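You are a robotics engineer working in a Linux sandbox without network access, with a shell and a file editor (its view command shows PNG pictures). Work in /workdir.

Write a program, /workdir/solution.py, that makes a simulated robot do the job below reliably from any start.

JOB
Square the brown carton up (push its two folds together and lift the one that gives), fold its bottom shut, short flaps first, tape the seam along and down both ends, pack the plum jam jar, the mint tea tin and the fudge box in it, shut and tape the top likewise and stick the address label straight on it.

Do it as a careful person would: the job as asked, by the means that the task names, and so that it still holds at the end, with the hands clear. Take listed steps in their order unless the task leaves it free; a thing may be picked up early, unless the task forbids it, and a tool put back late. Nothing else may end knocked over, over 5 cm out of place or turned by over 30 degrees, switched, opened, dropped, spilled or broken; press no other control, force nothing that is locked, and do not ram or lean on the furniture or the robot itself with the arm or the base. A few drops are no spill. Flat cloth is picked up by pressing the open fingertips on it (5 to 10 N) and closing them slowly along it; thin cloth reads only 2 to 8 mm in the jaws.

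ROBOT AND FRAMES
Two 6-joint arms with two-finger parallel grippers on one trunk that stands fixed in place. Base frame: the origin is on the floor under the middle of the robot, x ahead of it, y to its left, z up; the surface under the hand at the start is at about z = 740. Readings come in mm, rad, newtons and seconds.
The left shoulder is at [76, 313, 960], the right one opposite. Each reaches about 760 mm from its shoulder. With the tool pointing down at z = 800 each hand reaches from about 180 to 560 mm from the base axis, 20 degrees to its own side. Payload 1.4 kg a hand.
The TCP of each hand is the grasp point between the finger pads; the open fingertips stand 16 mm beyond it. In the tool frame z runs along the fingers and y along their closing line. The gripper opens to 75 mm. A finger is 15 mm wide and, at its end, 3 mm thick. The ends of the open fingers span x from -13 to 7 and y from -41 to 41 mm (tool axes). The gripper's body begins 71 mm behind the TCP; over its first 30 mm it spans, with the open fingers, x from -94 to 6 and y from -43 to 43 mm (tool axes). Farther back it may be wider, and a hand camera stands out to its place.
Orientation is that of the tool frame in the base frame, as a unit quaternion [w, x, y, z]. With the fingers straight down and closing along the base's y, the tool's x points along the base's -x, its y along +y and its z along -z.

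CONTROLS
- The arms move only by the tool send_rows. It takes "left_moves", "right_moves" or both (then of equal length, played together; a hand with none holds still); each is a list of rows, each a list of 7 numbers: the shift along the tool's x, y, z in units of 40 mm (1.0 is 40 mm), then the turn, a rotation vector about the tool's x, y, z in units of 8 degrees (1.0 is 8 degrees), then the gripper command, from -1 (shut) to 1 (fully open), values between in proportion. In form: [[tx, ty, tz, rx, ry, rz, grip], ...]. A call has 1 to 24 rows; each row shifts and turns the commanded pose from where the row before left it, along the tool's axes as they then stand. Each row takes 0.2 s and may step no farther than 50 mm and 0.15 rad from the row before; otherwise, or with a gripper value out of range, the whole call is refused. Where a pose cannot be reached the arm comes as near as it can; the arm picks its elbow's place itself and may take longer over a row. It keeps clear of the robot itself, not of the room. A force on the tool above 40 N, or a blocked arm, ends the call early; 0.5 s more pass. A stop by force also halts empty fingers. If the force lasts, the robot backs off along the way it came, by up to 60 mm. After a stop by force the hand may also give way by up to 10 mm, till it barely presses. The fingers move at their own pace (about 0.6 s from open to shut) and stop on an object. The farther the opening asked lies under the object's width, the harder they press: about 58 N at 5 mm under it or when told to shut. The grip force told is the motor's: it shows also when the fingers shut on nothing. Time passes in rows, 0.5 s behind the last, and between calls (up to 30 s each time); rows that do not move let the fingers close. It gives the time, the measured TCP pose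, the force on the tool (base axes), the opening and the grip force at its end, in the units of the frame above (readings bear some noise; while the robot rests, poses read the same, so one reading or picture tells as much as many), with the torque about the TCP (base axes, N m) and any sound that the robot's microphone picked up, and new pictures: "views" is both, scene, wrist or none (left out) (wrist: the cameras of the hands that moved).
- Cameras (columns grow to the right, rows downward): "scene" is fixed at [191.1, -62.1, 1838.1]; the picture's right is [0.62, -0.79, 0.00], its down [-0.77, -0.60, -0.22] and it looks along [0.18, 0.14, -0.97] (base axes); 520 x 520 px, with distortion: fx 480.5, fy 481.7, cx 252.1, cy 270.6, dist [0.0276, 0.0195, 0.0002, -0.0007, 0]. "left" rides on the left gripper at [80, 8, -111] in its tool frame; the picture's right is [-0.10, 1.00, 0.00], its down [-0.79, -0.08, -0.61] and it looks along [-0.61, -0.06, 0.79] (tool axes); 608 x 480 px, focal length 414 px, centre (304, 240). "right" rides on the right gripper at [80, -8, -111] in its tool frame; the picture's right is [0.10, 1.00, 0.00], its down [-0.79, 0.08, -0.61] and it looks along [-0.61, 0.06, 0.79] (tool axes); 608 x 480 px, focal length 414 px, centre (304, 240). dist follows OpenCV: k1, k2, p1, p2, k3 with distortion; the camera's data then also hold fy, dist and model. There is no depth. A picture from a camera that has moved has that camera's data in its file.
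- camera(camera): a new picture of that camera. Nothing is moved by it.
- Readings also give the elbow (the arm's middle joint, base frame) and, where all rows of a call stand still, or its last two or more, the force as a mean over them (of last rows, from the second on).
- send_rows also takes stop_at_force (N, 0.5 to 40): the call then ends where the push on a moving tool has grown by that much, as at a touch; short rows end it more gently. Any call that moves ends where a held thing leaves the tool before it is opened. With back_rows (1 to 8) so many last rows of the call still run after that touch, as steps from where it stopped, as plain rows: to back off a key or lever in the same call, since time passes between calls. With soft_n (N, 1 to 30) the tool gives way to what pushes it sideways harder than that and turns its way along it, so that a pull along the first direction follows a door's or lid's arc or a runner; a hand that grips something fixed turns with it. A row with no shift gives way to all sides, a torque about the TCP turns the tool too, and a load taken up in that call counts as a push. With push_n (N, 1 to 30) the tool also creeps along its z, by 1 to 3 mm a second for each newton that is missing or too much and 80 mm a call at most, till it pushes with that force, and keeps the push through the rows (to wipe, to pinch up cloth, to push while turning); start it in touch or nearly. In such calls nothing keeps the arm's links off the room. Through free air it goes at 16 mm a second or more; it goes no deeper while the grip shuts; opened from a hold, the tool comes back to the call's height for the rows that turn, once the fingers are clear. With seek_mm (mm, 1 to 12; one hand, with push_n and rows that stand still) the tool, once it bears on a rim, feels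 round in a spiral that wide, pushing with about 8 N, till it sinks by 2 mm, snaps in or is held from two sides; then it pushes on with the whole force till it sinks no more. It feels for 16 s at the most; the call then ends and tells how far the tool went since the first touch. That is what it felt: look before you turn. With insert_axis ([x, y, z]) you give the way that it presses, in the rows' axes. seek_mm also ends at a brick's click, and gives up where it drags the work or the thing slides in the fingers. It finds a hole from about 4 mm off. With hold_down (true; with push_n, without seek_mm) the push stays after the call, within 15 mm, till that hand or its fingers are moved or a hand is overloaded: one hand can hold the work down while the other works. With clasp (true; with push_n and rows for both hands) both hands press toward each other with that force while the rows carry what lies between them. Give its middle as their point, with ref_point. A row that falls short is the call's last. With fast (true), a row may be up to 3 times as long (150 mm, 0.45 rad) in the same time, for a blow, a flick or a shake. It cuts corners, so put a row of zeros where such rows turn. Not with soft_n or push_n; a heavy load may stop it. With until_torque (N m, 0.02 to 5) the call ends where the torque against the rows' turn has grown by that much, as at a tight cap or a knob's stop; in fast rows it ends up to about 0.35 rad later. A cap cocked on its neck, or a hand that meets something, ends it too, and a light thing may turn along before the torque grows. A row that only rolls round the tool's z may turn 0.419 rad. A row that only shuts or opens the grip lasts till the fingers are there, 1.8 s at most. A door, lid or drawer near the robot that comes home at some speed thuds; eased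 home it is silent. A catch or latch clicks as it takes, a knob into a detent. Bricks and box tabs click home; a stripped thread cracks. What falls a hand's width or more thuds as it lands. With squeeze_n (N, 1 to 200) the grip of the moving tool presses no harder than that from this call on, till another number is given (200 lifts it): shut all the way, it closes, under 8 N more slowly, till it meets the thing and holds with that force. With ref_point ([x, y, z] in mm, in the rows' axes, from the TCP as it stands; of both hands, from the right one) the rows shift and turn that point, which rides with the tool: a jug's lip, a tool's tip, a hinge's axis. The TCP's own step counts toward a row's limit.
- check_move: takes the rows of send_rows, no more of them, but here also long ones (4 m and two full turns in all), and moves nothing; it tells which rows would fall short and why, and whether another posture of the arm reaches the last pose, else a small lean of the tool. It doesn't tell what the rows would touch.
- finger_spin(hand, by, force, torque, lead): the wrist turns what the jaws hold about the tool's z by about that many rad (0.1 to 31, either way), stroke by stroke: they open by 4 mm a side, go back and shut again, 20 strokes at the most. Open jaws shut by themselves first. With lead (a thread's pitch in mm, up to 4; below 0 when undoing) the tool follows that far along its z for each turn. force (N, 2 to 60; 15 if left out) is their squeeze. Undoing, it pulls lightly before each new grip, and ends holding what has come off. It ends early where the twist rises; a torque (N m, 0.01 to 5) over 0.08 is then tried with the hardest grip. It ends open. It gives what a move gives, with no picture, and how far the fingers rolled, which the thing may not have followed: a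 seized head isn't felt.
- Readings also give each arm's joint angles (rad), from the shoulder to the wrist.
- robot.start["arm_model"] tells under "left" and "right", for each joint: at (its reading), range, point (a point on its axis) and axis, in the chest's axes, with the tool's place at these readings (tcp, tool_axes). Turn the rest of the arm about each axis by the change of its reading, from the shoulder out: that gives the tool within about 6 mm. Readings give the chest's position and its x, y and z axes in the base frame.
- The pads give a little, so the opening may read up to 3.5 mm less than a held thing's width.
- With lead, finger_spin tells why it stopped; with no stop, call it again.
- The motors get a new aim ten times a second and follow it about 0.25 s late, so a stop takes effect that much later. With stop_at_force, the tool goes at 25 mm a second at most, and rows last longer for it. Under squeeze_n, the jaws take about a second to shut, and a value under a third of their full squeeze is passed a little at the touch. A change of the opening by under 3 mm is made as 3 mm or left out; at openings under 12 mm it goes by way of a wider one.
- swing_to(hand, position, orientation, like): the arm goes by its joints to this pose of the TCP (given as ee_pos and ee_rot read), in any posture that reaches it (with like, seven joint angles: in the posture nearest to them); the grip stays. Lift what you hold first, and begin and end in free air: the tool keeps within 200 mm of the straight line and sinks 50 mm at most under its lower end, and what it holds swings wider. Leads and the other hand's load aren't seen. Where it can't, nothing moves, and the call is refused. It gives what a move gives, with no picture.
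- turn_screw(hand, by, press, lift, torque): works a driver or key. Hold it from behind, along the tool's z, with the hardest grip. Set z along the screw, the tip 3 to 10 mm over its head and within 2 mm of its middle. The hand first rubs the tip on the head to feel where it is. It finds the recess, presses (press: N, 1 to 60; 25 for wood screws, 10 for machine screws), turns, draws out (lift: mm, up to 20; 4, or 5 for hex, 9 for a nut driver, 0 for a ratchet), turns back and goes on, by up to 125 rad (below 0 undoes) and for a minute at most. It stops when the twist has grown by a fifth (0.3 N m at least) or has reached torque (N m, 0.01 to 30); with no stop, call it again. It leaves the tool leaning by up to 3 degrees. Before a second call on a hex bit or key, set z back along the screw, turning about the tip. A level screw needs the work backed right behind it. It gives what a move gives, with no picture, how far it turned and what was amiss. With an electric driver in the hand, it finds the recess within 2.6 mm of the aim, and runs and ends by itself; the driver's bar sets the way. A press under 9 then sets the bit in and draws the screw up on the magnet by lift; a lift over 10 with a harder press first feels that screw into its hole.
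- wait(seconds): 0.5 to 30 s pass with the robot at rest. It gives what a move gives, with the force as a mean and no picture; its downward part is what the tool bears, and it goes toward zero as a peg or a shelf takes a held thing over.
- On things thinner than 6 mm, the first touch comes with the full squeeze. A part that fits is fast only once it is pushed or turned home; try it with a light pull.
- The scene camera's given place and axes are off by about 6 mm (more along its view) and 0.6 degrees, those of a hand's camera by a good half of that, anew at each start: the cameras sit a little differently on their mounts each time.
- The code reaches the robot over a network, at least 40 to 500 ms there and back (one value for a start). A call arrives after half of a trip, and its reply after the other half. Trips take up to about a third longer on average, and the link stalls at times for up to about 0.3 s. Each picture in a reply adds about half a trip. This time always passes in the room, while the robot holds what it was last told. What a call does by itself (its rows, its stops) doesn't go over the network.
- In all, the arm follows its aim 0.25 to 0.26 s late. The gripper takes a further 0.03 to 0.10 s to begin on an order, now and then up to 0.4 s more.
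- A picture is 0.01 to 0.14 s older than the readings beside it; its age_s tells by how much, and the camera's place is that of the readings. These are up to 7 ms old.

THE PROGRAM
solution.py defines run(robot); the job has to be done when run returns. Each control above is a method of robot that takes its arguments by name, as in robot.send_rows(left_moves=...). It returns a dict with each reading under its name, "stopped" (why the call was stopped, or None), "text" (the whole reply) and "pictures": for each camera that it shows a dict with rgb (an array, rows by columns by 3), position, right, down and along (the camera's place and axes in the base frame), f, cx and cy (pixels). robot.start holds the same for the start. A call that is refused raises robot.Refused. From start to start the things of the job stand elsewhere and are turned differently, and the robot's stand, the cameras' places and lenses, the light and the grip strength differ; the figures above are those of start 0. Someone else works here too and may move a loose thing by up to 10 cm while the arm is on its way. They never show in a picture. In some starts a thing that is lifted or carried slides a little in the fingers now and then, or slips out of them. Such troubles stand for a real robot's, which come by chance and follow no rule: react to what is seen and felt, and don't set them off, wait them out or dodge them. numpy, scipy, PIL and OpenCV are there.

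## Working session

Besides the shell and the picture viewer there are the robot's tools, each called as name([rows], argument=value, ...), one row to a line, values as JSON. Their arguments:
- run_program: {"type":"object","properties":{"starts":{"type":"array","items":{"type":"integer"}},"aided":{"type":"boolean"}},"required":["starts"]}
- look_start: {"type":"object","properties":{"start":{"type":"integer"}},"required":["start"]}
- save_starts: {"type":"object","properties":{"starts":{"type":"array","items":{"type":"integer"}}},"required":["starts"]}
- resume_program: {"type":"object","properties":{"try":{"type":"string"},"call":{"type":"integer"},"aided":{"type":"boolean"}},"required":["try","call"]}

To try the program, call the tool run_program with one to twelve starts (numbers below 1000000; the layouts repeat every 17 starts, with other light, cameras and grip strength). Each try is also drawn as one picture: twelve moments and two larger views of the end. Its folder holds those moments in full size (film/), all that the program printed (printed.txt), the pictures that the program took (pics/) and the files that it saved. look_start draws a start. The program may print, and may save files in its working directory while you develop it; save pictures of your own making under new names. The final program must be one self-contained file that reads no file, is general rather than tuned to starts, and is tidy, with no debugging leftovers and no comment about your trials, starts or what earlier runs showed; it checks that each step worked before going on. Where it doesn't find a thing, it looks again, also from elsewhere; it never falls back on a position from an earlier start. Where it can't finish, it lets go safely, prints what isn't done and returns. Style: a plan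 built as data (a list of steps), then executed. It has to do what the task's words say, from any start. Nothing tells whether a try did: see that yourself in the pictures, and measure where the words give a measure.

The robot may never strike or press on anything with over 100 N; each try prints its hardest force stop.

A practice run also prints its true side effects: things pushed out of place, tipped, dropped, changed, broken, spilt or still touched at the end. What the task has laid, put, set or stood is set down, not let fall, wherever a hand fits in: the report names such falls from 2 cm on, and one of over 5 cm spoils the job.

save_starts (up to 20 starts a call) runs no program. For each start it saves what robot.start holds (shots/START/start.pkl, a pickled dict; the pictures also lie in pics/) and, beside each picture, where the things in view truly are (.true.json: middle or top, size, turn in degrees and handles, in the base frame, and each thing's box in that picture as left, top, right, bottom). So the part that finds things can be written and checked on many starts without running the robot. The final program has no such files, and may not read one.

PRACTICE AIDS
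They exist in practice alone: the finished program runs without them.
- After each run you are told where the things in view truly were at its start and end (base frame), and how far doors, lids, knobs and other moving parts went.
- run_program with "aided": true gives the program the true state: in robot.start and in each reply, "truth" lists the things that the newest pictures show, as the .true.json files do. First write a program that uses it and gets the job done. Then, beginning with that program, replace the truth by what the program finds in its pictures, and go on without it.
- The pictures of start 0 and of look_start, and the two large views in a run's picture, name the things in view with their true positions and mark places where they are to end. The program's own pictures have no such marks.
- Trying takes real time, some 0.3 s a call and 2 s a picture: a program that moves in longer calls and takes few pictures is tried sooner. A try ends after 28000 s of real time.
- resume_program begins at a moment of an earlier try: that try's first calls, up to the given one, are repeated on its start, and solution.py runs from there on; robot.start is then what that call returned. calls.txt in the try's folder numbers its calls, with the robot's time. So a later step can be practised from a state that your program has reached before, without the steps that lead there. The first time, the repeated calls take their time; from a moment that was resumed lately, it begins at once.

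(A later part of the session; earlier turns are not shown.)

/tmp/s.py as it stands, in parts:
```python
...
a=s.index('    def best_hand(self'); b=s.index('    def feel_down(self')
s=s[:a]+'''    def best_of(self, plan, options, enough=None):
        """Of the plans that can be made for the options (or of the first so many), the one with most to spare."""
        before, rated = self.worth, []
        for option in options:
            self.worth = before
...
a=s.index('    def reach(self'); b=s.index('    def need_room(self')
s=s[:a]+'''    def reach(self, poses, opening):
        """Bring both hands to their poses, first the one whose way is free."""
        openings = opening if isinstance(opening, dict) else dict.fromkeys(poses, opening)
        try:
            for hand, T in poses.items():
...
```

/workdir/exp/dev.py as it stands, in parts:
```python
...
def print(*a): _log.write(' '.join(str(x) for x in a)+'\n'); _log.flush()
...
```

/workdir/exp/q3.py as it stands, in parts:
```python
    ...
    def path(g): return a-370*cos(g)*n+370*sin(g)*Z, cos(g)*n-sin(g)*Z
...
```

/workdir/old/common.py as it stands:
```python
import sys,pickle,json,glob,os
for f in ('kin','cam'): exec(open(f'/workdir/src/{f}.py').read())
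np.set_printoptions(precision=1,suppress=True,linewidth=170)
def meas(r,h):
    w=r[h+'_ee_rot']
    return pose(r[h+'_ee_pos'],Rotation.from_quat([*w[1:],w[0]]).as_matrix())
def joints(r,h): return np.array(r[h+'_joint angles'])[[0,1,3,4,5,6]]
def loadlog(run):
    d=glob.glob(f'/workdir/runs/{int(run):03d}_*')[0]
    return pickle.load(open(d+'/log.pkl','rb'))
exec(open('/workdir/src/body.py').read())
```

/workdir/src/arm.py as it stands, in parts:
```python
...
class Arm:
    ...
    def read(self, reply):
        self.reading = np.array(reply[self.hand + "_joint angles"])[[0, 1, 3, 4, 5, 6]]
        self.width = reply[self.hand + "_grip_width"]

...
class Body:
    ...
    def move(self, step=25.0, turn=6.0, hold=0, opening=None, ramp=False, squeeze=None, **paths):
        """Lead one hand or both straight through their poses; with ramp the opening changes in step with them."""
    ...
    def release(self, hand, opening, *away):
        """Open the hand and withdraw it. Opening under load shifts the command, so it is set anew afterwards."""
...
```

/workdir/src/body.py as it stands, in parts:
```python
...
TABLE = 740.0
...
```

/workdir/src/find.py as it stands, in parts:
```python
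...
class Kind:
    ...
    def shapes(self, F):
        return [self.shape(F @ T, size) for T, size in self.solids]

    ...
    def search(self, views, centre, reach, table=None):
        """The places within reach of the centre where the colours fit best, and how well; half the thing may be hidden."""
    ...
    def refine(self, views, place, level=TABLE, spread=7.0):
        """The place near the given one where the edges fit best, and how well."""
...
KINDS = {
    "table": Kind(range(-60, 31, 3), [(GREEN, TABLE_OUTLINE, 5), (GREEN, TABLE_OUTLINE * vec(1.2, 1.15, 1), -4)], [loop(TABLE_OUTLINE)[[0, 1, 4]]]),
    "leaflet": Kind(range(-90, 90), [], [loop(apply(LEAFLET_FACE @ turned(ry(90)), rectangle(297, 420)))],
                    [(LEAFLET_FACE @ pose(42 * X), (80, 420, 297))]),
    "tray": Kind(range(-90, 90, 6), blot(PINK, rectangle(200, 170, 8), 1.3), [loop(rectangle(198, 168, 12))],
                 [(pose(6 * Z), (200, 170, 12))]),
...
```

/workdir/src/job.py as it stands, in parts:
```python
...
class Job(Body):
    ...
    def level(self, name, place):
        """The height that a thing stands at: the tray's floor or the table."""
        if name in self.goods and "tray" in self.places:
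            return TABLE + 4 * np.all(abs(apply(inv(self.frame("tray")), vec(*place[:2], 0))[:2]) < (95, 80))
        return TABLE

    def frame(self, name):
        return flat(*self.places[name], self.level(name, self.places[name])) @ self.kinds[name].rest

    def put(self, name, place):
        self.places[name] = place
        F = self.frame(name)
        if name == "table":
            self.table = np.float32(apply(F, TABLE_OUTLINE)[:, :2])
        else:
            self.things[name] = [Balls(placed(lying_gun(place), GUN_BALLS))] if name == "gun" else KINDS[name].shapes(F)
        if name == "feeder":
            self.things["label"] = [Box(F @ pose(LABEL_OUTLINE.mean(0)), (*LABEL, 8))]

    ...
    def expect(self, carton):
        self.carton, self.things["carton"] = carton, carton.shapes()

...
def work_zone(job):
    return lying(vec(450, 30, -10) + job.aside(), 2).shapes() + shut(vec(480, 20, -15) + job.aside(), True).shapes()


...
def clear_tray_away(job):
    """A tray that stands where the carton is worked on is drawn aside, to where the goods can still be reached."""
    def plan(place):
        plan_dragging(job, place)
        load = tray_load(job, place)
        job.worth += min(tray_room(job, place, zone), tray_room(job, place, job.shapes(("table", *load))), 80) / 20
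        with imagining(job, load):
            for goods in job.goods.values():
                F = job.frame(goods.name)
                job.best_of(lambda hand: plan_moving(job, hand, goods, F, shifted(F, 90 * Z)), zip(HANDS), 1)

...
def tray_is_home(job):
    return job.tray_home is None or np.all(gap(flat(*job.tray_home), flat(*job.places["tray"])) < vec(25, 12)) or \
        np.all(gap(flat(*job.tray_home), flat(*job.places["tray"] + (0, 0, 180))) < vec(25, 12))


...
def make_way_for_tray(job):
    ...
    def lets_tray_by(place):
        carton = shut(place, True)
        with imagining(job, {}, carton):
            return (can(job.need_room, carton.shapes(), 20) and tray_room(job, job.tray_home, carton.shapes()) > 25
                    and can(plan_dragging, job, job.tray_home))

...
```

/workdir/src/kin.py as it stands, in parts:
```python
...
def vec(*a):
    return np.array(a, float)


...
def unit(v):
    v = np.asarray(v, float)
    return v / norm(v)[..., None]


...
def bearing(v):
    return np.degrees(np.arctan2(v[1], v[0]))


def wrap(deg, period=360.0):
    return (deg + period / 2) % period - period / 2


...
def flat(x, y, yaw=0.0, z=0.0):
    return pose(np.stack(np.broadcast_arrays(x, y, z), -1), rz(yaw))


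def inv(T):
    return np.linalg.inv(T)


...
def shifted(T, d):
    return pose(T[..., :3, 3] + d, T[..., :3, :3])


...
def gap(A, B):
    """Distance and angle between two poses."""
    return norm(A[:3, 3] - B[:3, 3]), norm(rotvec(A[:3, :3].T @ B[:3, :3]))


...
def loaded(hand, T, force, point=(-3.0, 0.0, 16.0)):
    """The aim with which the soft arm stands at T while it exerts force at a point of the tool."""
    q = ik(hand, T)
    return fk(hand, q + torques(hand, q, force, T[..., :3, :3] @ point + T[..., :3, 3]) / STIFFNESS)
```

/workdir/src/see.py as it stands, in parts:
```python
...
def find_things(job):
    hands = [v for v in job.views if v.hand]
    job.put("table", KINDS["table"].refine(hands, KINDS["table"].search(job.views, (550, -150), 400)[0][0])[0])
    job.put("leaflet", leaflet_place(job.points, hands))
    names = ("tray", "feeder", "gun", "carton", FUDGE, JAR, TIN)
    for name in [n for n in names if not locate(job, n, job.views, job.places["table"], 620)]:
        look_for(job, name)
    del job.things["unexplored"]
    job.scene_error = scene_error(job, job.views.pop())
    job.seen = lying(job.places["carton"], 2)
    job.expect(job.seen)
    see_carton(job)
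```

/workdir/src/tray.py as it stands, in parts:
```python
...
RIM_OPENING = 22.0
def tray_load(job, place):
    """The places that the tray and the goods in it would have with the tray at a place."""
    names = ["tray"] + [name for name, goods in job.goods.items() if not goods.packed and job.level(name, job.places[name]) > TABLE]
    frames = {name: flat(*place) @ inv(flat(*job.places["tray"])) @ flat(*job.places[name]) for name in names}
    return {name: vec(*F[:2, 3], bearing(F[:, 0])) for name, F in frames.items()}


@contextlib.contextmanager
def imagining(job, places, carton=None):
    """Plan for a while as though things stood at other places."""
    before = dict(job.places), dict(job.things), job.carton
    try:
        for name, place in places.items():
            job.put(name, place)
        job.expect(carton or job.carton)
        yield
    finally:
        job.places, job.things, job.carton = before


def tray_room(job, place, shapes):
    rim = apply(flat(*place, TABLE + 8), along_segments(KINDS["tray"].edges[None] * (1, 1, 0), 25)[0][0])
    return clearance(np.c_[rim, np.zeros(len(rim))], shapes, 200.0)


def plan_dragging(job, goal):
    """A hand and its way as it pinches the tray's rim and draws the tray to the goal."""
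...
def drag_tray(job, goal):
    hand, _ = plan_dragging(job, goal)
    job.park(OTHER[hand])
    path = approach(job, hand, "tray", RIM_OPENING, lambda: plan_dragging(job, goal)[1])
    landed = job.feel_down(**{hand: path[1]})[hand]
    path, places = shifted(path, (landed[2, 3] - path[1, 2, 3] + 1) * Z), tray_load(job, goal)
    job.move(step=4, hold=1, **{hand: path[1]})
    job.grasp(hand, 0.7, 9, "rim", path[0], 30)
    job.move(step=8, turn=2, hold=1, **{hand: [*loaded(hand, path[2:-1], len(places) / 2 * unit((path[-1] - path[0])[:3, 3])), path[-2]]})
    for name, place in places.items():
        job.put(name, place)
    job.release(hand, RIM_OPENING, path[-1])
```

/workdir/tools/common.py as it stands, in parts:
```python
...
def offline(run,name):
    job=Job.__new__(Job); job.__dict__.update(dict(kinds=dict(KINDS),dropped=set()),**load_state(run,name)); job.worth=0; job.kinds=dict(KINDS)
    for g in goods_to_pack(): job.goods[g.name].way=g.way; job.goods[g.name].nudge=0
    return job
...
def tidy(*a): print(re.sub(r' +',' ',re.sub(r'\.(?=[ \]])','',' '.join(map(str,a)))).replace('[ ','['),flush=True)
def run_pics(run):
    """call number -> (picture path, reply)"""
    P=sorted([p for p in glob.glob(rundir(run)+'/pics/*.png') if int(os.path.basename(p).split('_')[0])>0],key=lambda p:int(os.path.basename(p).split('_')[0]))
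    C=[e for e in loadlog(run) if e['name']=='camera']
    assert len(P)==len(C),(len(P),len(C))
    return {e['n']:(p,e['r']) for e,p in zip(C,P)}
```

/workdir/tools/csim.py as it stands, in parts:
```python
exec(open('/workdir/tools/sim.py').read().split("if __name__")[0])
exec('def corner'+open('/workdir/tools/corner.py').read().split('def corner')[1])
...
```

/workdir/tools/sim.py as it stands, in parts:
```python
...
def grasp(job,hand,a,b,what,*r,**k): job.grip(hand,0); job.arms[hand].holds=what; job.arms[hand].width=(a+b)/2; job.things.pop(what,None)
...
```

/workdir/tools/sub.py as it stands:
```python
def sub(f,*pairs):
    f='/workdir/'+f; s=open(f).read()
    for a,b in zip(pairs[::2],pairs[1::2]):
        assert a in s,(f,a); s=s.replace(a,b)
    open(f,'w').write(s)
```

```bash
cd /workdir && sed -n 1,84p src/find.py; cat src/survey.py; cat src/cam.py | head -60
```

```text
# ---------------------------------------------------------------- finding things on the table

# Colours are told against the table's: log(red / green), log(blue / green), log(green).
GREEN, BROWN, SHADED, PINK, ORANGE = (0, 0, 0), (0.41, -0.15, -0.1), (0.43, -0.22, -0.85), (0.42, 0.02, -0.3), (0.54, -0.5, -0.2)
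YELLOW, GOLD, MINT, BLUE = (0.32, -0.58, 0.1), (0.4, -0.62, -0.15), (-0.18, -0.07, -0.45), (-0.17, 0.49, -0.4)
WHITE, SLATE, PLUM, CREAM = (0.18, 0.15, 0.35), (0.15, 0.18, -0.75), (0.8, 0.14, -1.25), (0.21, 0.1, 0.4)
COLOUR_SPREAD = np.float32([0.08, 0.1, 0.33])
CELL = 4.0


def tints(rgb):
    light = np.log(cv2.GaussianBlur(rgb, (3, 3), 0).astype(np.float32) + 4)
    return np.dstack([light[..., 0] - light[..., 1], light[..., 2] - light[..., 1], light[..., 1]])


def table_tint(views):
    """The greenest of the common colours in one camera's pictures, whatever its cast."""
    pixels = np.vstack([tints(v.rgb)[::4, ::4][v.mask[::4, ::4] > 0] for v in views])
    pixels = pixels[pixels[:, 2] > np.percentile(pixels[:, 2], 90) - 1]
    tint = np.median(pixels[np.argsort(pixels @ (1, 0.4, 0))[:len(pixels) // 8]], 0)
    for _ in range(6):
        tint = np.median(pixels[norm((pixels - tint) / COLOUR_SPREAD) < 1.2], 0)
    return tint


def likeness(view, colour):
    """How like the colour each pixel is; strong colours differ most from one camera to the next."""
    off = (tints(view.rgb) - view.tint - np.float32(colour)) / np.maximum(COLOUR_SPREAD, 0.27 * np.abs(np.float32(colour)) * np.float32([0.7, 1, 1]))
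    return np.exp(-0.5 * np.sum(off * off, -1))


def colour_share(views, colour, points):
    """How well the colour fits at a grid of points, trusting steep looks most; with no colour, how well they are seen."""
    total, weights = 0, 0.03
    for view in views:
        rays = unit(points - view.T[:3, 3])
        weight = view.sample(points, view.mask.astype(np.float32)) * rays[..., 2] ** 2 * (rays @ view.T[:3, 2] > 0.5)
        total, weights = total + weight * (view.sample(points, likeness(view, colour)) if colour else 1), weights + weight
    return np.float32(total / weights)


class Kind:
    """How a thing looks: level patches of colour with their weights; and in its frame, which lies as rest says, its edges and bulk."""

    def __init__(self, yaws, patches, edges, solids=(), shape=Box, rest=np.eye(4)):
        self.yaws, self.patches, self.edges = yaws, patches, np.vstack(edges)
        self.solids, self.shape, self.rest = solids, shape, rest

    def shapes(self, F):
        return [self.shape(F @ T, size) for T, size in self.solids]

    def outline(self, eyes):
        drums = [(size[0] / 2, T[2, 3] - size[2] / 2, T[2, 3] + size[2] / 2) for T, size in self.solids if self.shape is Cylinder]
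        return np.vstack([self.edges, *(sides(*drum, eyes) for drum in drums)])

    def fallen(self, patches):
        """The same round thing on its side, its lid ahead."""
        rest = pose((-self.edges[..., 2].max() / 2, 0, self.edges[..., 0].max()), ry(90))
        return Kind(range(-180, 180, 10), patches, [self.edges], self.solids, self.shape, rest)

    def search(self, views, centre, reach, table=None):
        """The places within reach of the centre where the colours fit best, and how well; half the thing may be hidden."""
        size = int(max(norm(polygon[:, :2]).max() for _, polygon, _ in self.patches) / CELL) + 2
        axis = CELL * np.arange(-size - int(reach / CELL), size + int(reach / CELL) + 1)
        ground = np.stack(np.broadcast_arrays(centre[0] + axis[:, None], centre[1] + axis, TABLE), -1)
        layers = {(colour, polygon[0, 2]) for colour, polygon, _ in self.patches}
        shares = {(colour, z): colour_share(views, colour, ground + z * Z) for colour, z in layers}
        seen, scores = colour_share(views, None, ground), []
        if table is not None:
            inside = cv2.fillPoly(np.zeros_like(seen), [np.int32((table - ground[0, 0, :2])[:, ::-1] / CELL)], 1)
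            seen, shares = np.maximum(seen, 1 - inside), {layer: share * inside for layer, share in shares.items()}
        for yaw in self.yaws:
            score = 0
            for colour, polygon, weight in self.patches:
                corners = (polygon @ rz(yaw).T)[:, 1::-1] / CELL + size
                kernel = cv2.fillPoly(np.zeros((2 * size + 1,) * 2, np.float32), [(corners * 16).astype(np.int32)], 1, shift=4)
                share, shown = (cv2.filter2D(layer, -1, kernel / kernel.sum()) for layer in (shares[colour, polygon[0, 2]], seen))
                score = score + (weight * share / np.maximum(shown, 0.5))[size:-size, size:-size]
            scores.append(score)
        best = np.max(scores, 0)
        peaks = sorted(np.argwhere(best == cv2.dilate(best, np.ones((41, 41)))), key=lambda peak: -best[tuple(peak)])
        return [(vec(*ground[i + size, j + size, :2], self.yaws[np.argmax([score[i, j] for score in scores])]), best[i, j]) for i, j in peaks[:4]]


# ---------------------------------------------------------------- first look round

UNEXPLORED = [standing(flat(500, 0), (2000, 2000, 85)), standing(flat(800, 0), (420, 900, 275)),
              standing(flat(440, -650, -45), (290, 560, 275))]
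SURVEY_AHEAD = [  # hand, target, distance, yaw, dip, roll
    ("left", (510, 370, 770), 380, 10, 55, 0),
    ("left", (520, 330, 770), 380, 40, 50, -60),
    ("left", (690, 100, 820), 430, -15, 25, 45),
    ("left", (700, 0, 850), 400, -45, 25, -50),
    ("left", (700, 0, 830), 480, -10, 40, 0),
    ("left", (430, 50, 745), 430, -40, 55, 0),
    ("left", (450, 50, 745), 400, -80, 50, 30),
    ("left", (520, -150, 780), 450, -35, 35, -60),
    ("left", (700, -50, 850), 480, -30, 10, 70),
    ("left", (540, 330, 770), 360, -20, 50, 50),
    ("right", (420, -480, 760), 400, -25, 55, 0),
    ("right", (480, -330, 780), 370, -30, 50, 50),
    ("right", (500, -290, 790), 350, 20, 55, -50),
    ("right", (690, -100, 820), 430, 15, 25, -45),
    ("right", (700, 0, 850), 400, 45, 25, 50),
    ("right", (700, 0, 830), 480, 10, 40, 0),
    ("right", (430, 0, 745), 430, 40, 55, 0),
    ("right", (450, 0, 745), 400, 80, 50, -30),
    ("right", (700, 50, 850), 480, 30, 10, -70),
    ("right", (470, -400, 770), 380, 0, 45, 0),
]
SURVEY_ASIDE = [
    ("left", (570, -120, 770), 380, -40, 55, 0),
    ("left", (560, -150, 770), 360, -20, 50, 50),
    ("left", (540, -180, 770), 380, -70, 45, -60),
    ("left", (450, -520, 820), 560, -70, 20, 0),
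    ("left", (430, -500, 820), 560, -95, 25, 50),
    ("left", (480, -450, 820), 560, -55, 12, -60),
    ("left", (450, -330, 780), 480, -55, 35, -60),
    ("left", (400, -400, 800), 520, -80, 30, 70),
    ("left", (300, -200, 745), 430, -90, 50, 30),
    ("left", (430, -130, 745), 430, -50, 55, 0),
    ("right", (570, -120, 770), 380, 20, 55, 0),
    ("right", (560, -150, 770), 400, 50, 45, -50),
    ("right", (560, -220, 770), 400, -10, 40, 50),
    ("right", (270, -230, 745), 370, 100, 65, 0),
    ("right", (420, -480, 760), 400, -25, 55, 0),
    ("right", (410, -615, 850), 420, -80, 30, 50),
    ("right", (450, -560, 850), 400, -45, 30, 0),
    ("right", (400, -600, 850), 380, -10, 35, -50),
    ("right", (130, -620, 780), 360, -70, 55, -40),
    ("right", (-30, -600, 770), 380, -110, 60, 0),
    ("right", (30, -620, 770), 380, -90, 50, 50),
]


def table_is_ahead(job):
    """Whether the table goes on to the left of the robot's middle; if not, the robot stands at its corner."""
    view = job.look("scene")
    view.tint = table_tint([view])
    return colour_share([view], GREEN, grid(range(320, 700, 8), range(130, 450, 8), (TABLE,)).T[None]).mean() > 0.05


def survey(job):
    job.things["unexplored"] = UNEXPLORED
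    for hand in HANDS:
        job.swing(hand, job.arms[hand].q)
    job.views = []
    for hand, target, *how in SURVEY_AHEAD if table_is_ahead(job) else SURVEY_ASIDE:
        with contextlib.suppress(Blocked):
            job.views.append(job.look_at(hand, vec(*target), *how))
    for hand in HANDS:
        job.travel(hand, fk(hand, PARKED))
    job.views += [job.look(hand) for hand in HANDS]
    job.points = calibrate(job.views, job.arms)
    job.views.append(job.look("scene"))
    for camera in (*HANDS, "scene"):
        views = [v for v in job.views if (v.hand or "scene") == camera]
        job.tints[camera] = table_tint(views)
        for view in views:
            view.tint = job.tints[camera]

# ---------------------------------------------------------------- cameras


JAW_OUTLINE = ((8, 18, 3), (-12, 18, 3), (8, -52, 24), (-96, -52, 24))


class View:
    """One picture with the camera that took it."""

    hand = tint = edges = None

    def __init__(self, pic):
        self.rgb = np.asarray(pic["rgb"])
        self.K = np.array([[pic["f"], 0, pic["cx"]], [0, pic.get("fy", pic["f"]), pic["cy"]], [0, 0, 1.0]])
        self.dist = np.array(pic.get("dist", np.zeros(5)), float)
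        u, _, vt = np.linalg.svd(np.column_stack([pic["right"], pic["down"], pic["along"]]))
        self.T = pose(pic["position"], u @ vt)
        self.mask = np.ones(self.rgb.shape[:2], np.uint8)  # 0 where the robot is in the way

    def mask_points(self, points):
        cv2.fillConvexPoly(self.mask, cv2.convexHull(self.project(points).astype(np.int32)), 0)

    def mask_box(self, box):
        (h, w), eye = self.mask.shape, self.T[:3, 3]
        hidden = box.hides(eye + 3000 * self.rays(grid(range(2, w, 4), range(2, h, 4)).T), eye).reshape(-1, len(range(2, h, 4)))
        self.mask[cv2.resize(np.uint8(hidden.T), (w, h)) > 0] = 0

    def mask_jaws(self, opening, pad=4.0):
        for s in (1, -1):
            corners = [(x, s * (opening / 2 + y), z) for x, z, thick in JAW_OUTLINE for y in (-pad, thick + pad)]
            self.mask_points(apply(self.T @ inv(self.held), corners) - pad * self.T[:3, 1])
        self.mask[-105:] = 0

    def mask_balls(self, balls):
        for ball, (x, y, depth) in zip(balls, apply(inv(self.T), balls[:, :3])):
            if depth > 0.6 * np.hypot(x, y):
                radius = self.K[0, 0] * (ball[3] + 5) * norm(vec(x, y, depth)) / depth**2
                cv2.circle(self.mask, self.project(ball[:3]).astype(int).tolist(), int(radius), 0, -1)

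    def project(self, pts):
        c = apply(inv(self.T), pts)
        z = np.maximum(c[..., 2], 1.0)
        x, y = c[..., 0] / z, c[..., 1] / z
        k1, k2, p1, p2, k3 = self.dist
        r2 = np.minimum(x * x + y * y, 1.5)
        g = 1 + r2 * (k1 + r2 * (k2 + r2 * k3))
        xd = x * g + 2 * p1 * x * y + p2 * (r2 + 2 * x * x)
        yd = y * g + p1 * (r2 + 2 * y * y) + 2 * p2 * x * y
        return np.stack([self.K[0, 0] * xd + self.K[0, 2] - 0.5, self.K[1, 1] * yd + self.K[1, 2] - 0.5], -1)

    def rays(self, px):
        px = np.asarray(px, float)
        n = cv2.undistortPoints((px + 0.5).reshape(-1, 1, 2), self.K, self.dist).reshape(px.shape)
        return np.concatenate([n, np.ones(px.shape[:-1] + (1,))], -1) @ self.T[:3, :3].T

    def on_level(self, px, z):
        d = self.rays(px)
        return self.T[:3, 3] + d * ((z - self.T[2, 3]) / d[..., 2])[..., None]
```

```bash
cd /workdir && cat > /tmp/a.py <<'E'
exec(open('tools/common.py').read())
rows=[]
for r in ('110_241','110_247'):
    job=offline(r,'1'); print(r,job.tints,len(job.views))
    V=[v for v in job.views if v.hand=='right'][::2][:3]+[job.views[-1]]
    rows.append(np.hstack([cv2.resize(v.rgb,(380,300),interpolation=cv2.INTER_AREA) for v in V]))
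cv2.imwrite('/tmp/v.png',np.vstack(rows)[...,::-1])
E
python3 /tmp/a.py
```

```text
110_241 {'left': array([-0.1, -0.3,  4.8], dtype=float32), 'right': array([-0.2, -0.2,  4.8], dtype=float32), 'scene': array([-0.1, -0.3,  4.8], dtype=float32)} 23
110_247 {'left': array([-0.1, -0.2,  4.8], dtype=float32), 'right': array([-0.2, -0.2,  5. ], dtype=float32), 'scene': array([-0.2, -0.2,  4.8], dtype=float32)} 23
```

View /tmp/v.png

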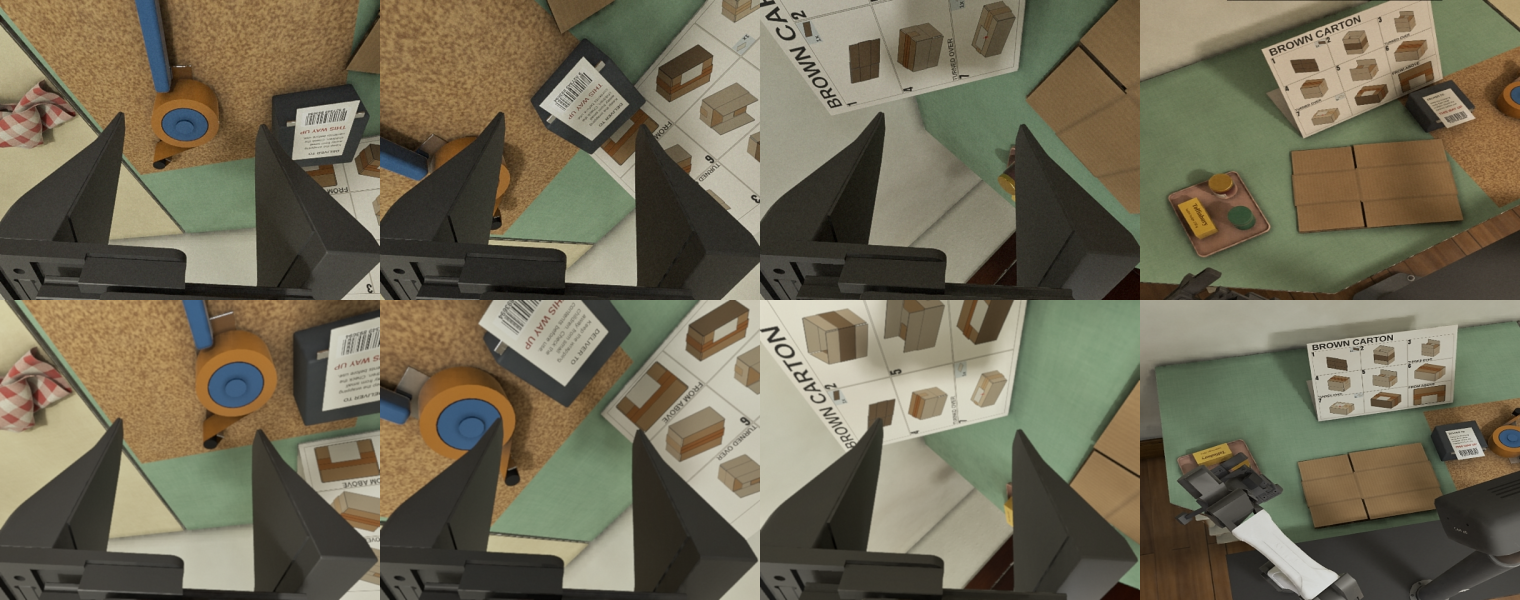

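```bash
cd /workdir && cat > /tmp/a.py <<'E'
exec(open('tools/common.py').read())
F=sorted(glob.glob('runs/10[4569]_*/state_1.pkl')+glob.glob('runs/110_*/state_1.pkl'),key=lambda f:int(re.search(r'start(\d+)',f)[1])%17)
for f in F:
    r,s=re.search(r'runs/(\d+)_start(\d+)',f).groups()
    job=offline(f'{r}_{s}','1')
    if not job.views: continue
    hands=[v for v in job.views if v.hand]
    S=KINDS['table'].search(job.views,(550,-150),400)
    p,sc=KINDS['table'].refine(hands,S[0][0])
    tidy('L%d'%(int(s)%17),s,S[0][0].round(),'%.2f'%S[0][1],p.round(),'%.2f'%sc,'|',*[(f'{a.round()} {b:.2f}') for a,b in S[1:2]])
E
time python3 /tmp/a.py
```

```text
L0 221 [602 -134 0] 0.71 [617 -133 -0] 0.42 | [770 -70 30] 0.62
L0 204 [602 -134 0] 0.71 [614 -133 -0] 0.44 | [774 -74 30] 0.61
L0 238 [610 -134 0] 0.73 [619 -132 -0] 0.47 | [778 -74 30] 0.64
L1 222 [618 -90 0] 0.72 [622 -84 -0] 0.45 | [490 174 -60] 0.68
L1 205 [618 -90 0] 0.72 [620 -87 -0] 0.46 | [474 170 -60] 0.67
L1 239 [614 -86 0] 0.74 [616 -85 -0] 0.41 | [482 186 -60] 0.70
L2 223 [654 -86 0] 0.76 [665 -87 -0] 0.35 | [522 158 -60] 0.54
L3 224 [602 -86 0] 0.70 [615 -90 -0] 0.29 | [438 170 -60] 0.69
L3 241 [438 162 -60] 0.72 [436 162 -65] 0.09 | [606 -86 0] 0.71
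L4 225 [546 -38 0] 0.70 [545 -35 -1] 0.34 | [842 -6 15] 0.57
L4 208 [558 -38 0] 0.69 [547 -32 -1] 0.39 | [854 -2 15] 0.60
L5 209 [654 -38 0] 0.74 [669 -32 -0] 0.49 | [538 194 -60] 0.64
L5 226 [658 -34 0] 0.73 [670 -35 -0] 0.42 | [530 198 -60] 0.64
L5 243 [662 -34 0] 0.74 [669 -35 -0] 0.51 | [526 194 -60] 0.65
L6 227 [610 14 0] 0.70 [618 7 -0] 0.40 | [426 250 -60] 0.68
L7 211 [714 -38 0] 0.84 [719 -34 0] 0.43 | [938 14 24] 0.68
L7 245 [710 -38 0] 0.84 [720 -33 0] 0.45 | [950 -2 21] 0.68
L8 212 [606 -34 0] 0.76 [614 -36 -1] 0.30 | [454 194 -60] 0.70
L8 229 [598 -38 0] 0.76 [577 -40 -4] 0.37 | [458 182 -60] 0.71
L8 246 [602 -38 0] 0.76 [614 -37 -1] 0.22 | [454 178 -60] 0.70
L9 213 [394 206 -60] 0.71 [395 209 -60] 0.05 | [554 -34 0] 0.67
L9 247 [406 178 -60] 0.71 [411 176 -68] 0.14 | [546 -34 0] 0.70
L10 231 [662 -78 0] 0.81 [666 -86 -0] 0.42 | [850 -18 30] 0.68
L11 232 [342 -418 -51] 0.69 [330 -429 -48] 0.27 | [410 -106 30] 0.62
L11 249 [338 -454 -45] 0.71 [339 -459 -44] 0.28 | [378 -70 30] 0.65
L11 300 [342 -454 -45] 0.68 [336 -461 -45] 0.29 | [386 -90 30] 0.62
L11 283 [334 -454 -45] 0.70 [331 -455 -45] 0.36 | [394 -90 30] 0.65
L12 233 [666 -34 0] 0.77 [669 -35 -0] 0.38 | [522 238 -60] 0.70
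L12 216 [670 -38 0] 0.73 [669 -33 0] 0.45 | [674 250 0] 0.69
L13 251 [298 -490 -45] 0.75 [296 -488 -45] 0.45 | [566 -34 0] 0.54
L13 234 [290 -490 -45] 0.75 [291 -486 -45] 0.44 | [350 -98 30] 0.62
L13 285 [302 -498 -45] 0.75 [300 -493 -45] 0.42 | [366 -122 30] 0.60
L13 302 [298 -494 -45] 0.75 [294 -486 -46] 0.46 | [358 -106 30] 0.58
L14 218 [558 -38 0] 0.67 [569 -34 -0] 0.23 | [374 214 -60] 0.60
L14 235 [546 -38 0] 0.67 [536 -34 -3] 0.40 | [382 234 -60] 0.60
L15 219 [522 -38 0] 0.69 [507 -34 -1] 0.46 | [778 -10 15] 0.64
L15 253 [506 -38 0] 0.67 [503 -34 -1] 0.42 | [774 -6 15] 0.62
L16 237 [654 -126 0] 0.70 [667 -133 0] 0.39 | [498 122 -60] 0.64
real	4m33.893s
user	4m3.634s
sys	0m21.989s
```

```bash
cd /workdir && cat > /tmp/a.py <<'E'
exec(open('tools/common.py').read())
for k in sys.argv[1:]:
    job=offline(k,'1'); s=k.split('_')[1]
    hands=[v for v in job.views if v.hand]
    S=KINDS['table'].search(job.views,(550,-150),400); o=[]
    for p,f in S:
        p,sc=KINDS['table'].refine(hands,p); o.append(f'{p.round()} {f:.2f}*{sc:.2f}')
    tidy('L%d'%(int(s)%17),s,*o)
E
cat tools/par; time tools/par /tmp/a.py '110_241 110_247 105_213 106_224 110_246 106_229 106_227 105_218 106_235 109_232 110_300 110_239 106_233 106_237'
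```

```text
#!/bin/bash
# tools/par script.py 'list'  : runs the script on two halves of the list (S)
export OMP_NUM_THREADS=1; cd /workdir; A=$(mktemp); B=$(mktemp)
python3 $1 "list($2)[::2]" > $A 2>&1 & python3 $1 "list($2)[1::2]" > $B 2>&1; wait; cat $A $B; rm $A $B
Traceback (most recent call last):
  File "/tmp/a.py", line 3, in <module>
    job=offline(k,'1'); s=k.split('_')[1]
  File "<string>", line 22, in offline
  File "<string>", line 17, in load_state
  File "<string>", line 11, in rundir
ValueError: invalid literal for int() with base 10: 'list(110'
Traceback (most recent call last):
  File "/tmp/a.py", line 3, in <module>
    job=offline(k,'1'); s=k.split('_')[1]
  File "<string>", line 22, in offline
  File "<string>", line 17, in load_state
  File "<string>", line 11, in rundir
ValueError: invalid literal for int() with base 10: 'list(110'
real	0m1.042s
user	0m1.334s
sys	0m0.147s
```

```bash
cd /workdir && awk '$1>=62 && $1<=86' runs/110_start283/trace.txt; awk '$1>=68 && $1<=82' runs/110_start300/trace.txt; grep -A9 "^-- 2" runs/110_start300/out.txt | head -12 | cut -c1-130
```

```text
62 follow:741 t151 l [ 309.7 344.9 1075.2] F[-0.1 -0.2 0.1] w0
63 follow:741 t154 r [444.3 -82.4 931. ] F[-0.1 -0.4 -0.1] w75
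65 follow:741 t157 r [ 495.2 -226.9 929.4] F[-0.2 -0.1 0.5] w75
68 follow:741 t172 r [518.4 -28.2 807.4] F[ 0.2 -0.2 0.1] w22
70 feel_down:821 t175 r [520.1 -28.9 784.1] F[-0.6 -0.3 -0.2] w22
71 feel_down:821 t176 r [516.9 -30.9 765.2] F[0.3 0.2 0.1] w22
72 feel_down:821 t177 r [518.5 -29.4 753.1] F[ 0.5 0.2 -0.1] w22
73 feel_down:822 t180 r [519.5 -28.7 751.3] F[ 1.3 0.1 -3.9] w22
74 drag_tray:2473 t182 r [525.1 -24.6 758.1] F[ 0.5 -0.1 -1.1] w22
75 can:34 t184 r [525.6 -23.8 759. ] F[ 0.5 -0.2 -1.1] w2
76 can:34 t186 l [ 309.1 344.4 1074.2] F[-0.2 -0.1 0.3] w0 r [525.6 -23.8 759. ] F[ 0.5 -0.2 -1.1] w2
77 drag_tray:2475 t191 r [ 543.1 -185.5 758.4] F[ 0.4 -2.8 -0.9] w2
78 drag_tray:2475 t192 r [ 546.5 -225.2 758.6] F[ 60.6 -17.5 -91.5] w0
79 back_off:2847 t194 r [ 524.7 -222.7 795.2] F[-0.3 0.1 0.4] w0
80 follow:741 t197 r [458.4 -82.7 932.7] F[ 0.1 0.1 -0.5] w75
81 swing:696 t198 r [456. -84.4 929.6] F[-0. 0.1 0.4] w75
83 follow:741 t202 r [ 506.2 -226.7 931.4] F[ 0.3 0.2 -0.4] w75
86 follow:741 t207 r [ 515.1 -167.6 932.6] F[ 0. -0.1 -0.6] w75
68 follow:741 t158 r [ 514.3 -120.3 813.3] F[ 0.4 0.1 -0.8] w22
69 follow:741 t160 r [ 517. -116.9 807. ] F[ 0.6 0. -0.8] w22
71 feel_down:821 t162 r [ 516.5 -117.2 782.5] F[0. 0. 0.1] w22
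72 feel_down:821 t163 r [ 516.4 -114.1 768.4] F[ 0.6 -0. -1.3] w22
73 feel_down:821 t164 r [ 513.2 -116.6 752.2] F[ 0.3 0.2 -0.1] w22
74 feel_down:822 t166 r [ 513. -116.5 750.8] F[ 2.7 0.4 -6.3] w22
75 drag_tray:2473 t168 r [ 520.5 -113.3 757.1] F[ 0.8 0.1 -1.6] w22
76 can:34 t170 r [ 517.2 -113.9 756.9] F[ 2. 0.3 -2.4] w3
77 can:34 t171 l [ 307.8 348.6 1073.2] F[ 1.4 -0.2 -1.6] w0 r [ 517.4 -114.3 756.9] F[ 2. 0.4 -2.5] w3
78 drag_tray:2475 t177 r [ 562.1 -267.9 757.2] F[ 1.8 -2.9 -2.4] w2
79 drag_tray:2475 t178 r [ 566.9 -288.4 755.6] F[-35.7 -4.6 34.2] w0
80 back_off:2847 t179 r [ 569.5 -287.4 799.1] F[-1.4 -0.2 1.7] w0
81 follow:741 t182 r [454.2 -84.7 930.9] F[-0. -0. -0.1] w75
82 swing:696 t183 r [454. -87.7 929.8] F[-0.2 0.1 0.4] w75
-- 2 make room for the work
     70 see_near tray True [ 598.1 -117.   -86.2] err [ 1.1 -1.  -4.2]
     felt 10.8
  STOP 79 stopped in row 1 (right hand): the held thing left the tool; the commanded pose is now the measured one
trouble as I make room for the work: the rim slipped out of the fingers
-- 2 make room for the work
trouble as I make room for the work: no room or reach for the hands
-- 2 make room for the work
trouble as I make room for the work: no room or reach for the hands
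-- 2 make room for the work
trouble as I make room for the work: no room or reach for the hands
-- 2 make room for the work
```

```bash
cd /workdir && cat > /tmp/e.py <<'E'
exec(open('tools/sub.py').read().split("if __name__")[0])
sub('src/tray.py','''    names = ["tray"] + [name for name, goods in job.goods.items() if not goods.packed and job.level(name, job.places[name]) > TABLE]
    frames = {name: flat(*place) @ inv(flat(*job.places["tray"])) @ flat(*job.places[name]) for name in names}
''','''    start = job.places["tray"]
    shift = flat(*start + wrap(place - start, vec(9e3, 9e3, 180))) @ inv(flat(*start))
    frames = {name: shift @ flat(*at) for name, at in job.places.items()
              if name == "tray" or job.level(name, at) > TABLE and not job.goods[name].packed}
''','''def imagining(job, places, carton=None):
    """Plan for a while as though things stood at other places."""
''','''def imagining(job, tray, carton):
    """Plan for a while as though the tray and the carton stood elsewhere."""
''','''        for name, place in places.items():
            job.put(name, place)
        job.expect(carton or job.carton)
''','''        job.put("tray", tray)
        job.expect(carton)
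''','''    path, places = shifted(path, (landed[2, 3] - path[1, 2, 3] + 1) * Z), tray_load(job, goal)
    job.move(step=4, hold=1, **{hand: path[1]})
    job.grasp(hand, 0.7, 9, "rim", path[0], 30)
    job.move(step=8, turn=2, hold=1, **{hand: [*loaded(hand, path[2:-1], len(places) / 2 * unit((path[-1] - path[0])[:3, 3])), path[-2]]})
    for name, place in places.items():
        job.put(name, place)
    job.release(hand, RIM_OPENING, path[-1])
''','''    path = shifted(path, (landed[2, 3] - path[1, 2, 3]) * Z)
    pull, held = len(tray_load(job, goal)) / 2 * unit((path[-1] - path[0])[:3, 3]), inv(path[1]) @ job.frame("tray")
    job.move(step=4, hold=1, **{hand: loaded(hand, path[1], -3 * Z)})
    job.grasp(hand, 0.7, 9, "rim", path[0], 40)
    try:
        job.move(step=8, turn=2, hold=1, **{hand: [*loaded(hand, path[2:-1], pull - 2 * Z), loaded(hand, path[-2], -Z)]})
    finally:
        F = job.arms[hand].pose @ held
        job.put("tray", vec(*F[:2, 3], bearing(F[:, 0])))
    job.release(hand, RIM_OPENING, path[-1])
''')
sub('src/job.py','''    def put(self, name, place):
        self.places[name] = place
''','''    def put(self, name, place):
        """Note where a thing stands; what is in the tray goes along with it."""
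        for item in (tray_load(self, place) if name == "tray" and name in self.places else {name: place}).items():
            self.note(*item)

    def note(self, name, place):
        self.places[name] = place
''','''        load = tray_load(job, place)
        job.worth += min(tray_room(job, place, zone), tray_room(job, place, job.shapes(("table", *load))), 80) / 20
        with imagining(job, load):
''','''        job.worth += min(tray_room(job, place, [*zone, *job.shapes(("table", *tray_load(job, place)))]), 80) / 20
        with imagining(job, place, job.carton):
''','''np.all(gap(flat(*job.tray_home), flat(*job.places["tray"])) < vec(25, 12)) or \\
        np.all(gap(flat(*job.tray_home), flat(*job.places["tray"] + (0, 0, 180))) < vec(25, 12))
''','''np.all(gap(flat(*job.tray_home), flat(*job.places["tray"])) < vec(25, 12))
''','with imagining(job, {}, carton):','with imagining(job, job.places["tray"], carton):')
sub('src/see.py','''    job.put("table", KINDS["table"].refine(hands, KINDS["table"].search(job.views, (550, -150), 400)[0][0])[0])
''','''    tables = [(fit, *KINDS["table"].refine(hands, place)) for place, fit in KINDS["table"].search(job.views, (550, -150), 400)]
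    job.put("table", max(tables, key=lambda table: table[0] ** 2 * table[2])[1])
''')
E
python3 /tmp/e.py; sed -i 's/for k in sys.argv\[1:\]:/for k in eval(sys.argv[1]):/' /tmp/a.py; time tools/par /tmp/a.py '"110_241 110_247 105_213 106_224 110_246 106_229 106_227 105_218 106_235 109_232 110_300 110_239 106_233 106_237".split()'
```

```text
L3 241 [436 162 -65] 0.72*0.09 [617 -87 -1] 0.71*0.34 [350 -545 -56] 0.17*0.02
L9 213 [395 209 -60] 0.71*0.05 [556 -33 0] 0.67*0.27 [725 18 36] 0.61*0.00 [312 -461 -53] 0.24*0.02
L8 246 [614 -37 -1] 0.76*0.22 [447 174 -60] 0.70*0.07 [782 19 27] 0.65*0.00 [317 -477 -53] 0.28*0.01
L6 227 [618 7 -0] 0.70*0.40 [430 249 -61] 0.68*0.04 [799 56 27] 0.53*0.00 [942 -553 -45] 0.20*0.03
L14 235 [536 -34 -3] 0.67*0.40 [383 236 -60] 0.60*0.06 [361 -439 -58] 0.39*0.01
L11 300 [336 -461 -45] 0.68*0.29 [378 -88 32] 0.62*0.08 [486 -531 -18] 0.59*0.01 [629 -487 32] 0.56*0.06
L12 233 [669 -35 -0] 0.77*0.38 [520 236 -70] 0.70*0.13 [670 242 -0] 0.70*0.26 [854 39 22] 0.58*-0.01
L9 247 [411 176 -68] 0.71*0.14 [543 -34 -0] 0.70*0.44 [723 18 35] 0.63*0.02 [301 -480 -59] 0.28*0.00
L3 224 [615 -90 -0] 0.70*0.29 [435 164 -65] 0.69*0.10 [145 -195 -39] 0.29*0.04 [344 -555 -61] 0.21*0.02
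L8 229 [577 -40 -4] 0.76*0.37 [449 182 -60] 0.71*0.09 [783 19 27] 0.65*0.01 [326 -464 -52] 0.25*0.03
L14 218 [569 -34 -0] 0.67*0.23 [380 218 -60] 0.60*0.05 [358 -434 -58] 0.40*0.01
L11 232 [330 -429 -48] 0.69*0.27 [400 -107 31] 0.62*0.08 [604 -1 -5] 0.60*0.01 [509 -517 -9] 0.58*0.01
L1 239 [616 -85 -0] 0.74*0.41 [470 184 -75] 0.70*0.20 [780 -27 35] 0.64*-0.00 [341 -553 -63] 0.15*0.03
L16 237 [667 -133 0] 0.70*0.39 [495 122 -60] 0.64*0.08 [854 -60 28] 0.58*0.02
real	1m3.134s
user	1m57.046s
sys	0m3.644s
```

```bash
cd /workdir && cat > /tmp/a.py <<'E'
exec(open('tools/common.py').read())
def find(job,name): pass
def drag_tray(job,goal):
    job.worth=0; h,path=plan_dragging(job,goal); tidy('  goal',goal,h,round(job.worth,1),path[1][:3,3],path[1][:3,2])
for r,slips in (('110_283',[(646,-230,-54),(620,-170,-70)]),('110_300',[(635,-228,-58)]),('110_285',[(600,-220,-49)])):
  for sl in [None]+slips:
    job=offline(r,'2'); job.tray_home=job.places['tray']
    if sl: job.put('tray',vec(*sl))
    t=time.time(); tidy(r,job.places['tray'],tray_room(job,job.places['tray'],work_zone(job)).round())
    try: clear_tray_away(job)
    except Failed as e: print('  ',e)
    print('   %.0f s'%(time.time()-t))
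E
python3 /tmp/a.py; grep -A22 "^-- 20" runs/110_start302/out.txt | cut -c1-150 | head -40;  grep -A14 "^-- 32" runs/110_start302/out.txt | cut -c1-150 | head -40; grep -A14 "^-- 32" runs/110_start285/out.txt | cut -c1-150 | head -40
```

```text
110_283 [590.8 -115.4 -82.4] -2.0
 goal [670.8 -315.4 -37.4] right -2.0 [500.6 -101.5 760.6] [0.4 -0.1 -0.9]
   9 s
110_283 [646 -230 -54] 1.0
 goal [666 -330 -24] right -1.4 [581.1 -150.4 760.6] [0.4 -0.2 -0.9]
   6 s
110_283 [620 -170 -70] -2.0
 goal [660 -320 -25] right -2.4 [537.2 -191.3 761.3] [0.3 -0.3 -0.9]
   7 s
110_300 [597.6 -116 -82.2] -2.0
 goal [677.6 -341 -37.2] right -2.7 [631.3 -12.5 760.1] [0.6 0.1 -0.8]
   9 s
110_300 [635 -228 -58] -1.0
 goal [655 -328 -28] right -1.7 [573.9 -145.8 760.8] [0.5 -0.1 -0.9]
   6 s
110_285 [540.8 -119.1 -49.1] -2.0
 goal [660.8 -344.1 -34.1] right -1.1 [440.2 -76.7 761.1] [0.3 0.2 -0.9]
   9 s
110_285 [600 -220 -49] -1.0
 goal [660 -345 -34] right -1.1 [499.3 -177.7 761.1] [0.3 0.2 -0.9]
   7 s
-- 20 pack the plum jam jar
  STOP 485 stopped in row 6 (right hand): the held thing left the tool; the commanded pose is now the measured one
  NOTE 485 heard: thud
trouble as I pack the plum jam jar: the plum jam jar slipped out of the fingers
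     494 [ 420 -136 794] y-40 sh92 [ 3 0 -1 0]
-- 20 pack the plum jam jar
     500 locate plum jam jar False [ 605.1 -239.    -0. ] err [-65.9 149.   -0. ]
     504 locate plum jam jar False [ 605.1 -239.    -0. ] err [-65.9 149.   -0. ]
     507 locate plum jam jar False [ 605.1 -239.    -0. ] err [-65.9 149.   -0. ]
     509 locate plum jam jar False [ 605.1 -239.    -0. ] err [-65.9 149.   -0. ]
     511 locate plum jam jar False [ 605.1 -239.    -0. ] err [-65.9 149.   -0. ]
     513 locate plum jam jar False [ 605.1 -239.    -0. ] err [-65.9 149.   -0. ]
     515 locate plum jam jar False [ 605.1 -239.    -0. ] err [-65.9 149.   -0. ]
     517 locate plum jam jar False [ 605.1 -239.    -0. ] err [-65.9 149.   -0. ]
     519 locate plum jam jar False [ 605.1 -239.    -0. ] err [-65.9 149.   -0. ]
     521 locate plum jam jar False [ 605.1 -239.    -0. ] err [-65.9 149.   -0. ]
trouble as I pack the plum jam jar: the plum jam jar is not to be found
     529 [ 420 -136 794] y-40 sh93 [ 3 0 -1 1]
-- 20 pack the plum jam jar
     535 locate plum jam jar False [ 605.1 -239.    -0. ] err [-65.9 149.   -0. ]
     539 locate plum jam jar False [ 605.1 -239.    -0. ] err [-65.9 149.   -0. ]
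     542 locate plum jam jar False [ 605.1 -239.    -0. ] err [-65.9 149.   -0. ]
     544 locate plum jam jar False [ 605.1 -239.    -0. ] err [-65.9 149.   -0. ]
     546 locate plum jam jar False [ 605.1 -239.    -0. ] err [-65.9 149.   -0. ]
     548 locate plum jam jar False [ 605.1 -239.    -0. ] err [-65.9 149.   -0. ]
     550 locate plum jam jar False [ 605.1 -239.    -0. ] err [-65.9 149.   -0. ]
     552 locate plum jam jar False [ 605.1 -239.    -0. ] err [-65.9 149.   -0. ]
     554 locate plum jam jar False [ 605.1 -239.    -0. ] err [-65.9 149.   -0. ]
     556 locate plum jam jar False [ 605.1 -239.    -0. ] err [-65.9 149.   -0. ]
trouble as I pack the plum jam jar: the plum jam jar is not to be found
     564 [ 420 -136 794] y-40 sh93 [ 3 0 -1 1]
-- 20 pack the plum jam jar
     held [-0.2  0.8  5.4] err [ 0.7 -4.2 -4.5] tilt 15 15 w 53.3
     625 [ 423 -136 794] y-39 sh93 [ 3 0 -2 1]
       plum jam jar [ 79.2  47.5 -13. ] tilt 0
== mark 21 call 625 t 1391.3 real 2267
-- 21 pack the mint tea tin
     631 locate mint tea tin True [ 725.7 -316.9   -0. ] err [ 4.7 -0.9  0. ]
     held [-4.5  1.  -1.1] err [ 2.7 -3.3 -7.1] tilt 12 11 w 50.1
     665 [ 422 -136 794] y-39 sh93 [ 2 0 -2 1]
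-- 32 make way for the tray
     888 [ 310 -205 794] y-59 sh93 [90 90 89 90]
== mark 33 call 888 t 1969.6 real 3135
-- 33 put the tray back
     felt 8.3
     909 locate tray True [ 548.9 -141.   -51.7] err [4.9 3.  0.3]
== mark 34 call 909 t 2010.0 real 3181
-- 34 take the hands away
     917 [ 294 -212 794] y-49 sh93 [90 90 89 89] | err 4 0° sh1 fl[0 0 0 0]
== mark 35 call 917 t 2019.8 real 3196
DONE
-- 32 make way for the tray
     787 [ 318 -215 794] y-61 sh92 [89 89 90 89]
== mark 33 call 787 t 2017.7 real 3081
-- 33 put the tray back
     790 see_near tray True [ 660.6 -329.2  -31.2] err [ 5.6 -1.2 -0.2]
     felt 7.8
== mark 34 call 808 t 2063.6 real 3133
-- 34 take the hands away
     816 [ 318 -215 794] y-61 sh92 [90 89 89 89]
== mark 35 call 816 t 2077.1 real 3151
DONE
```

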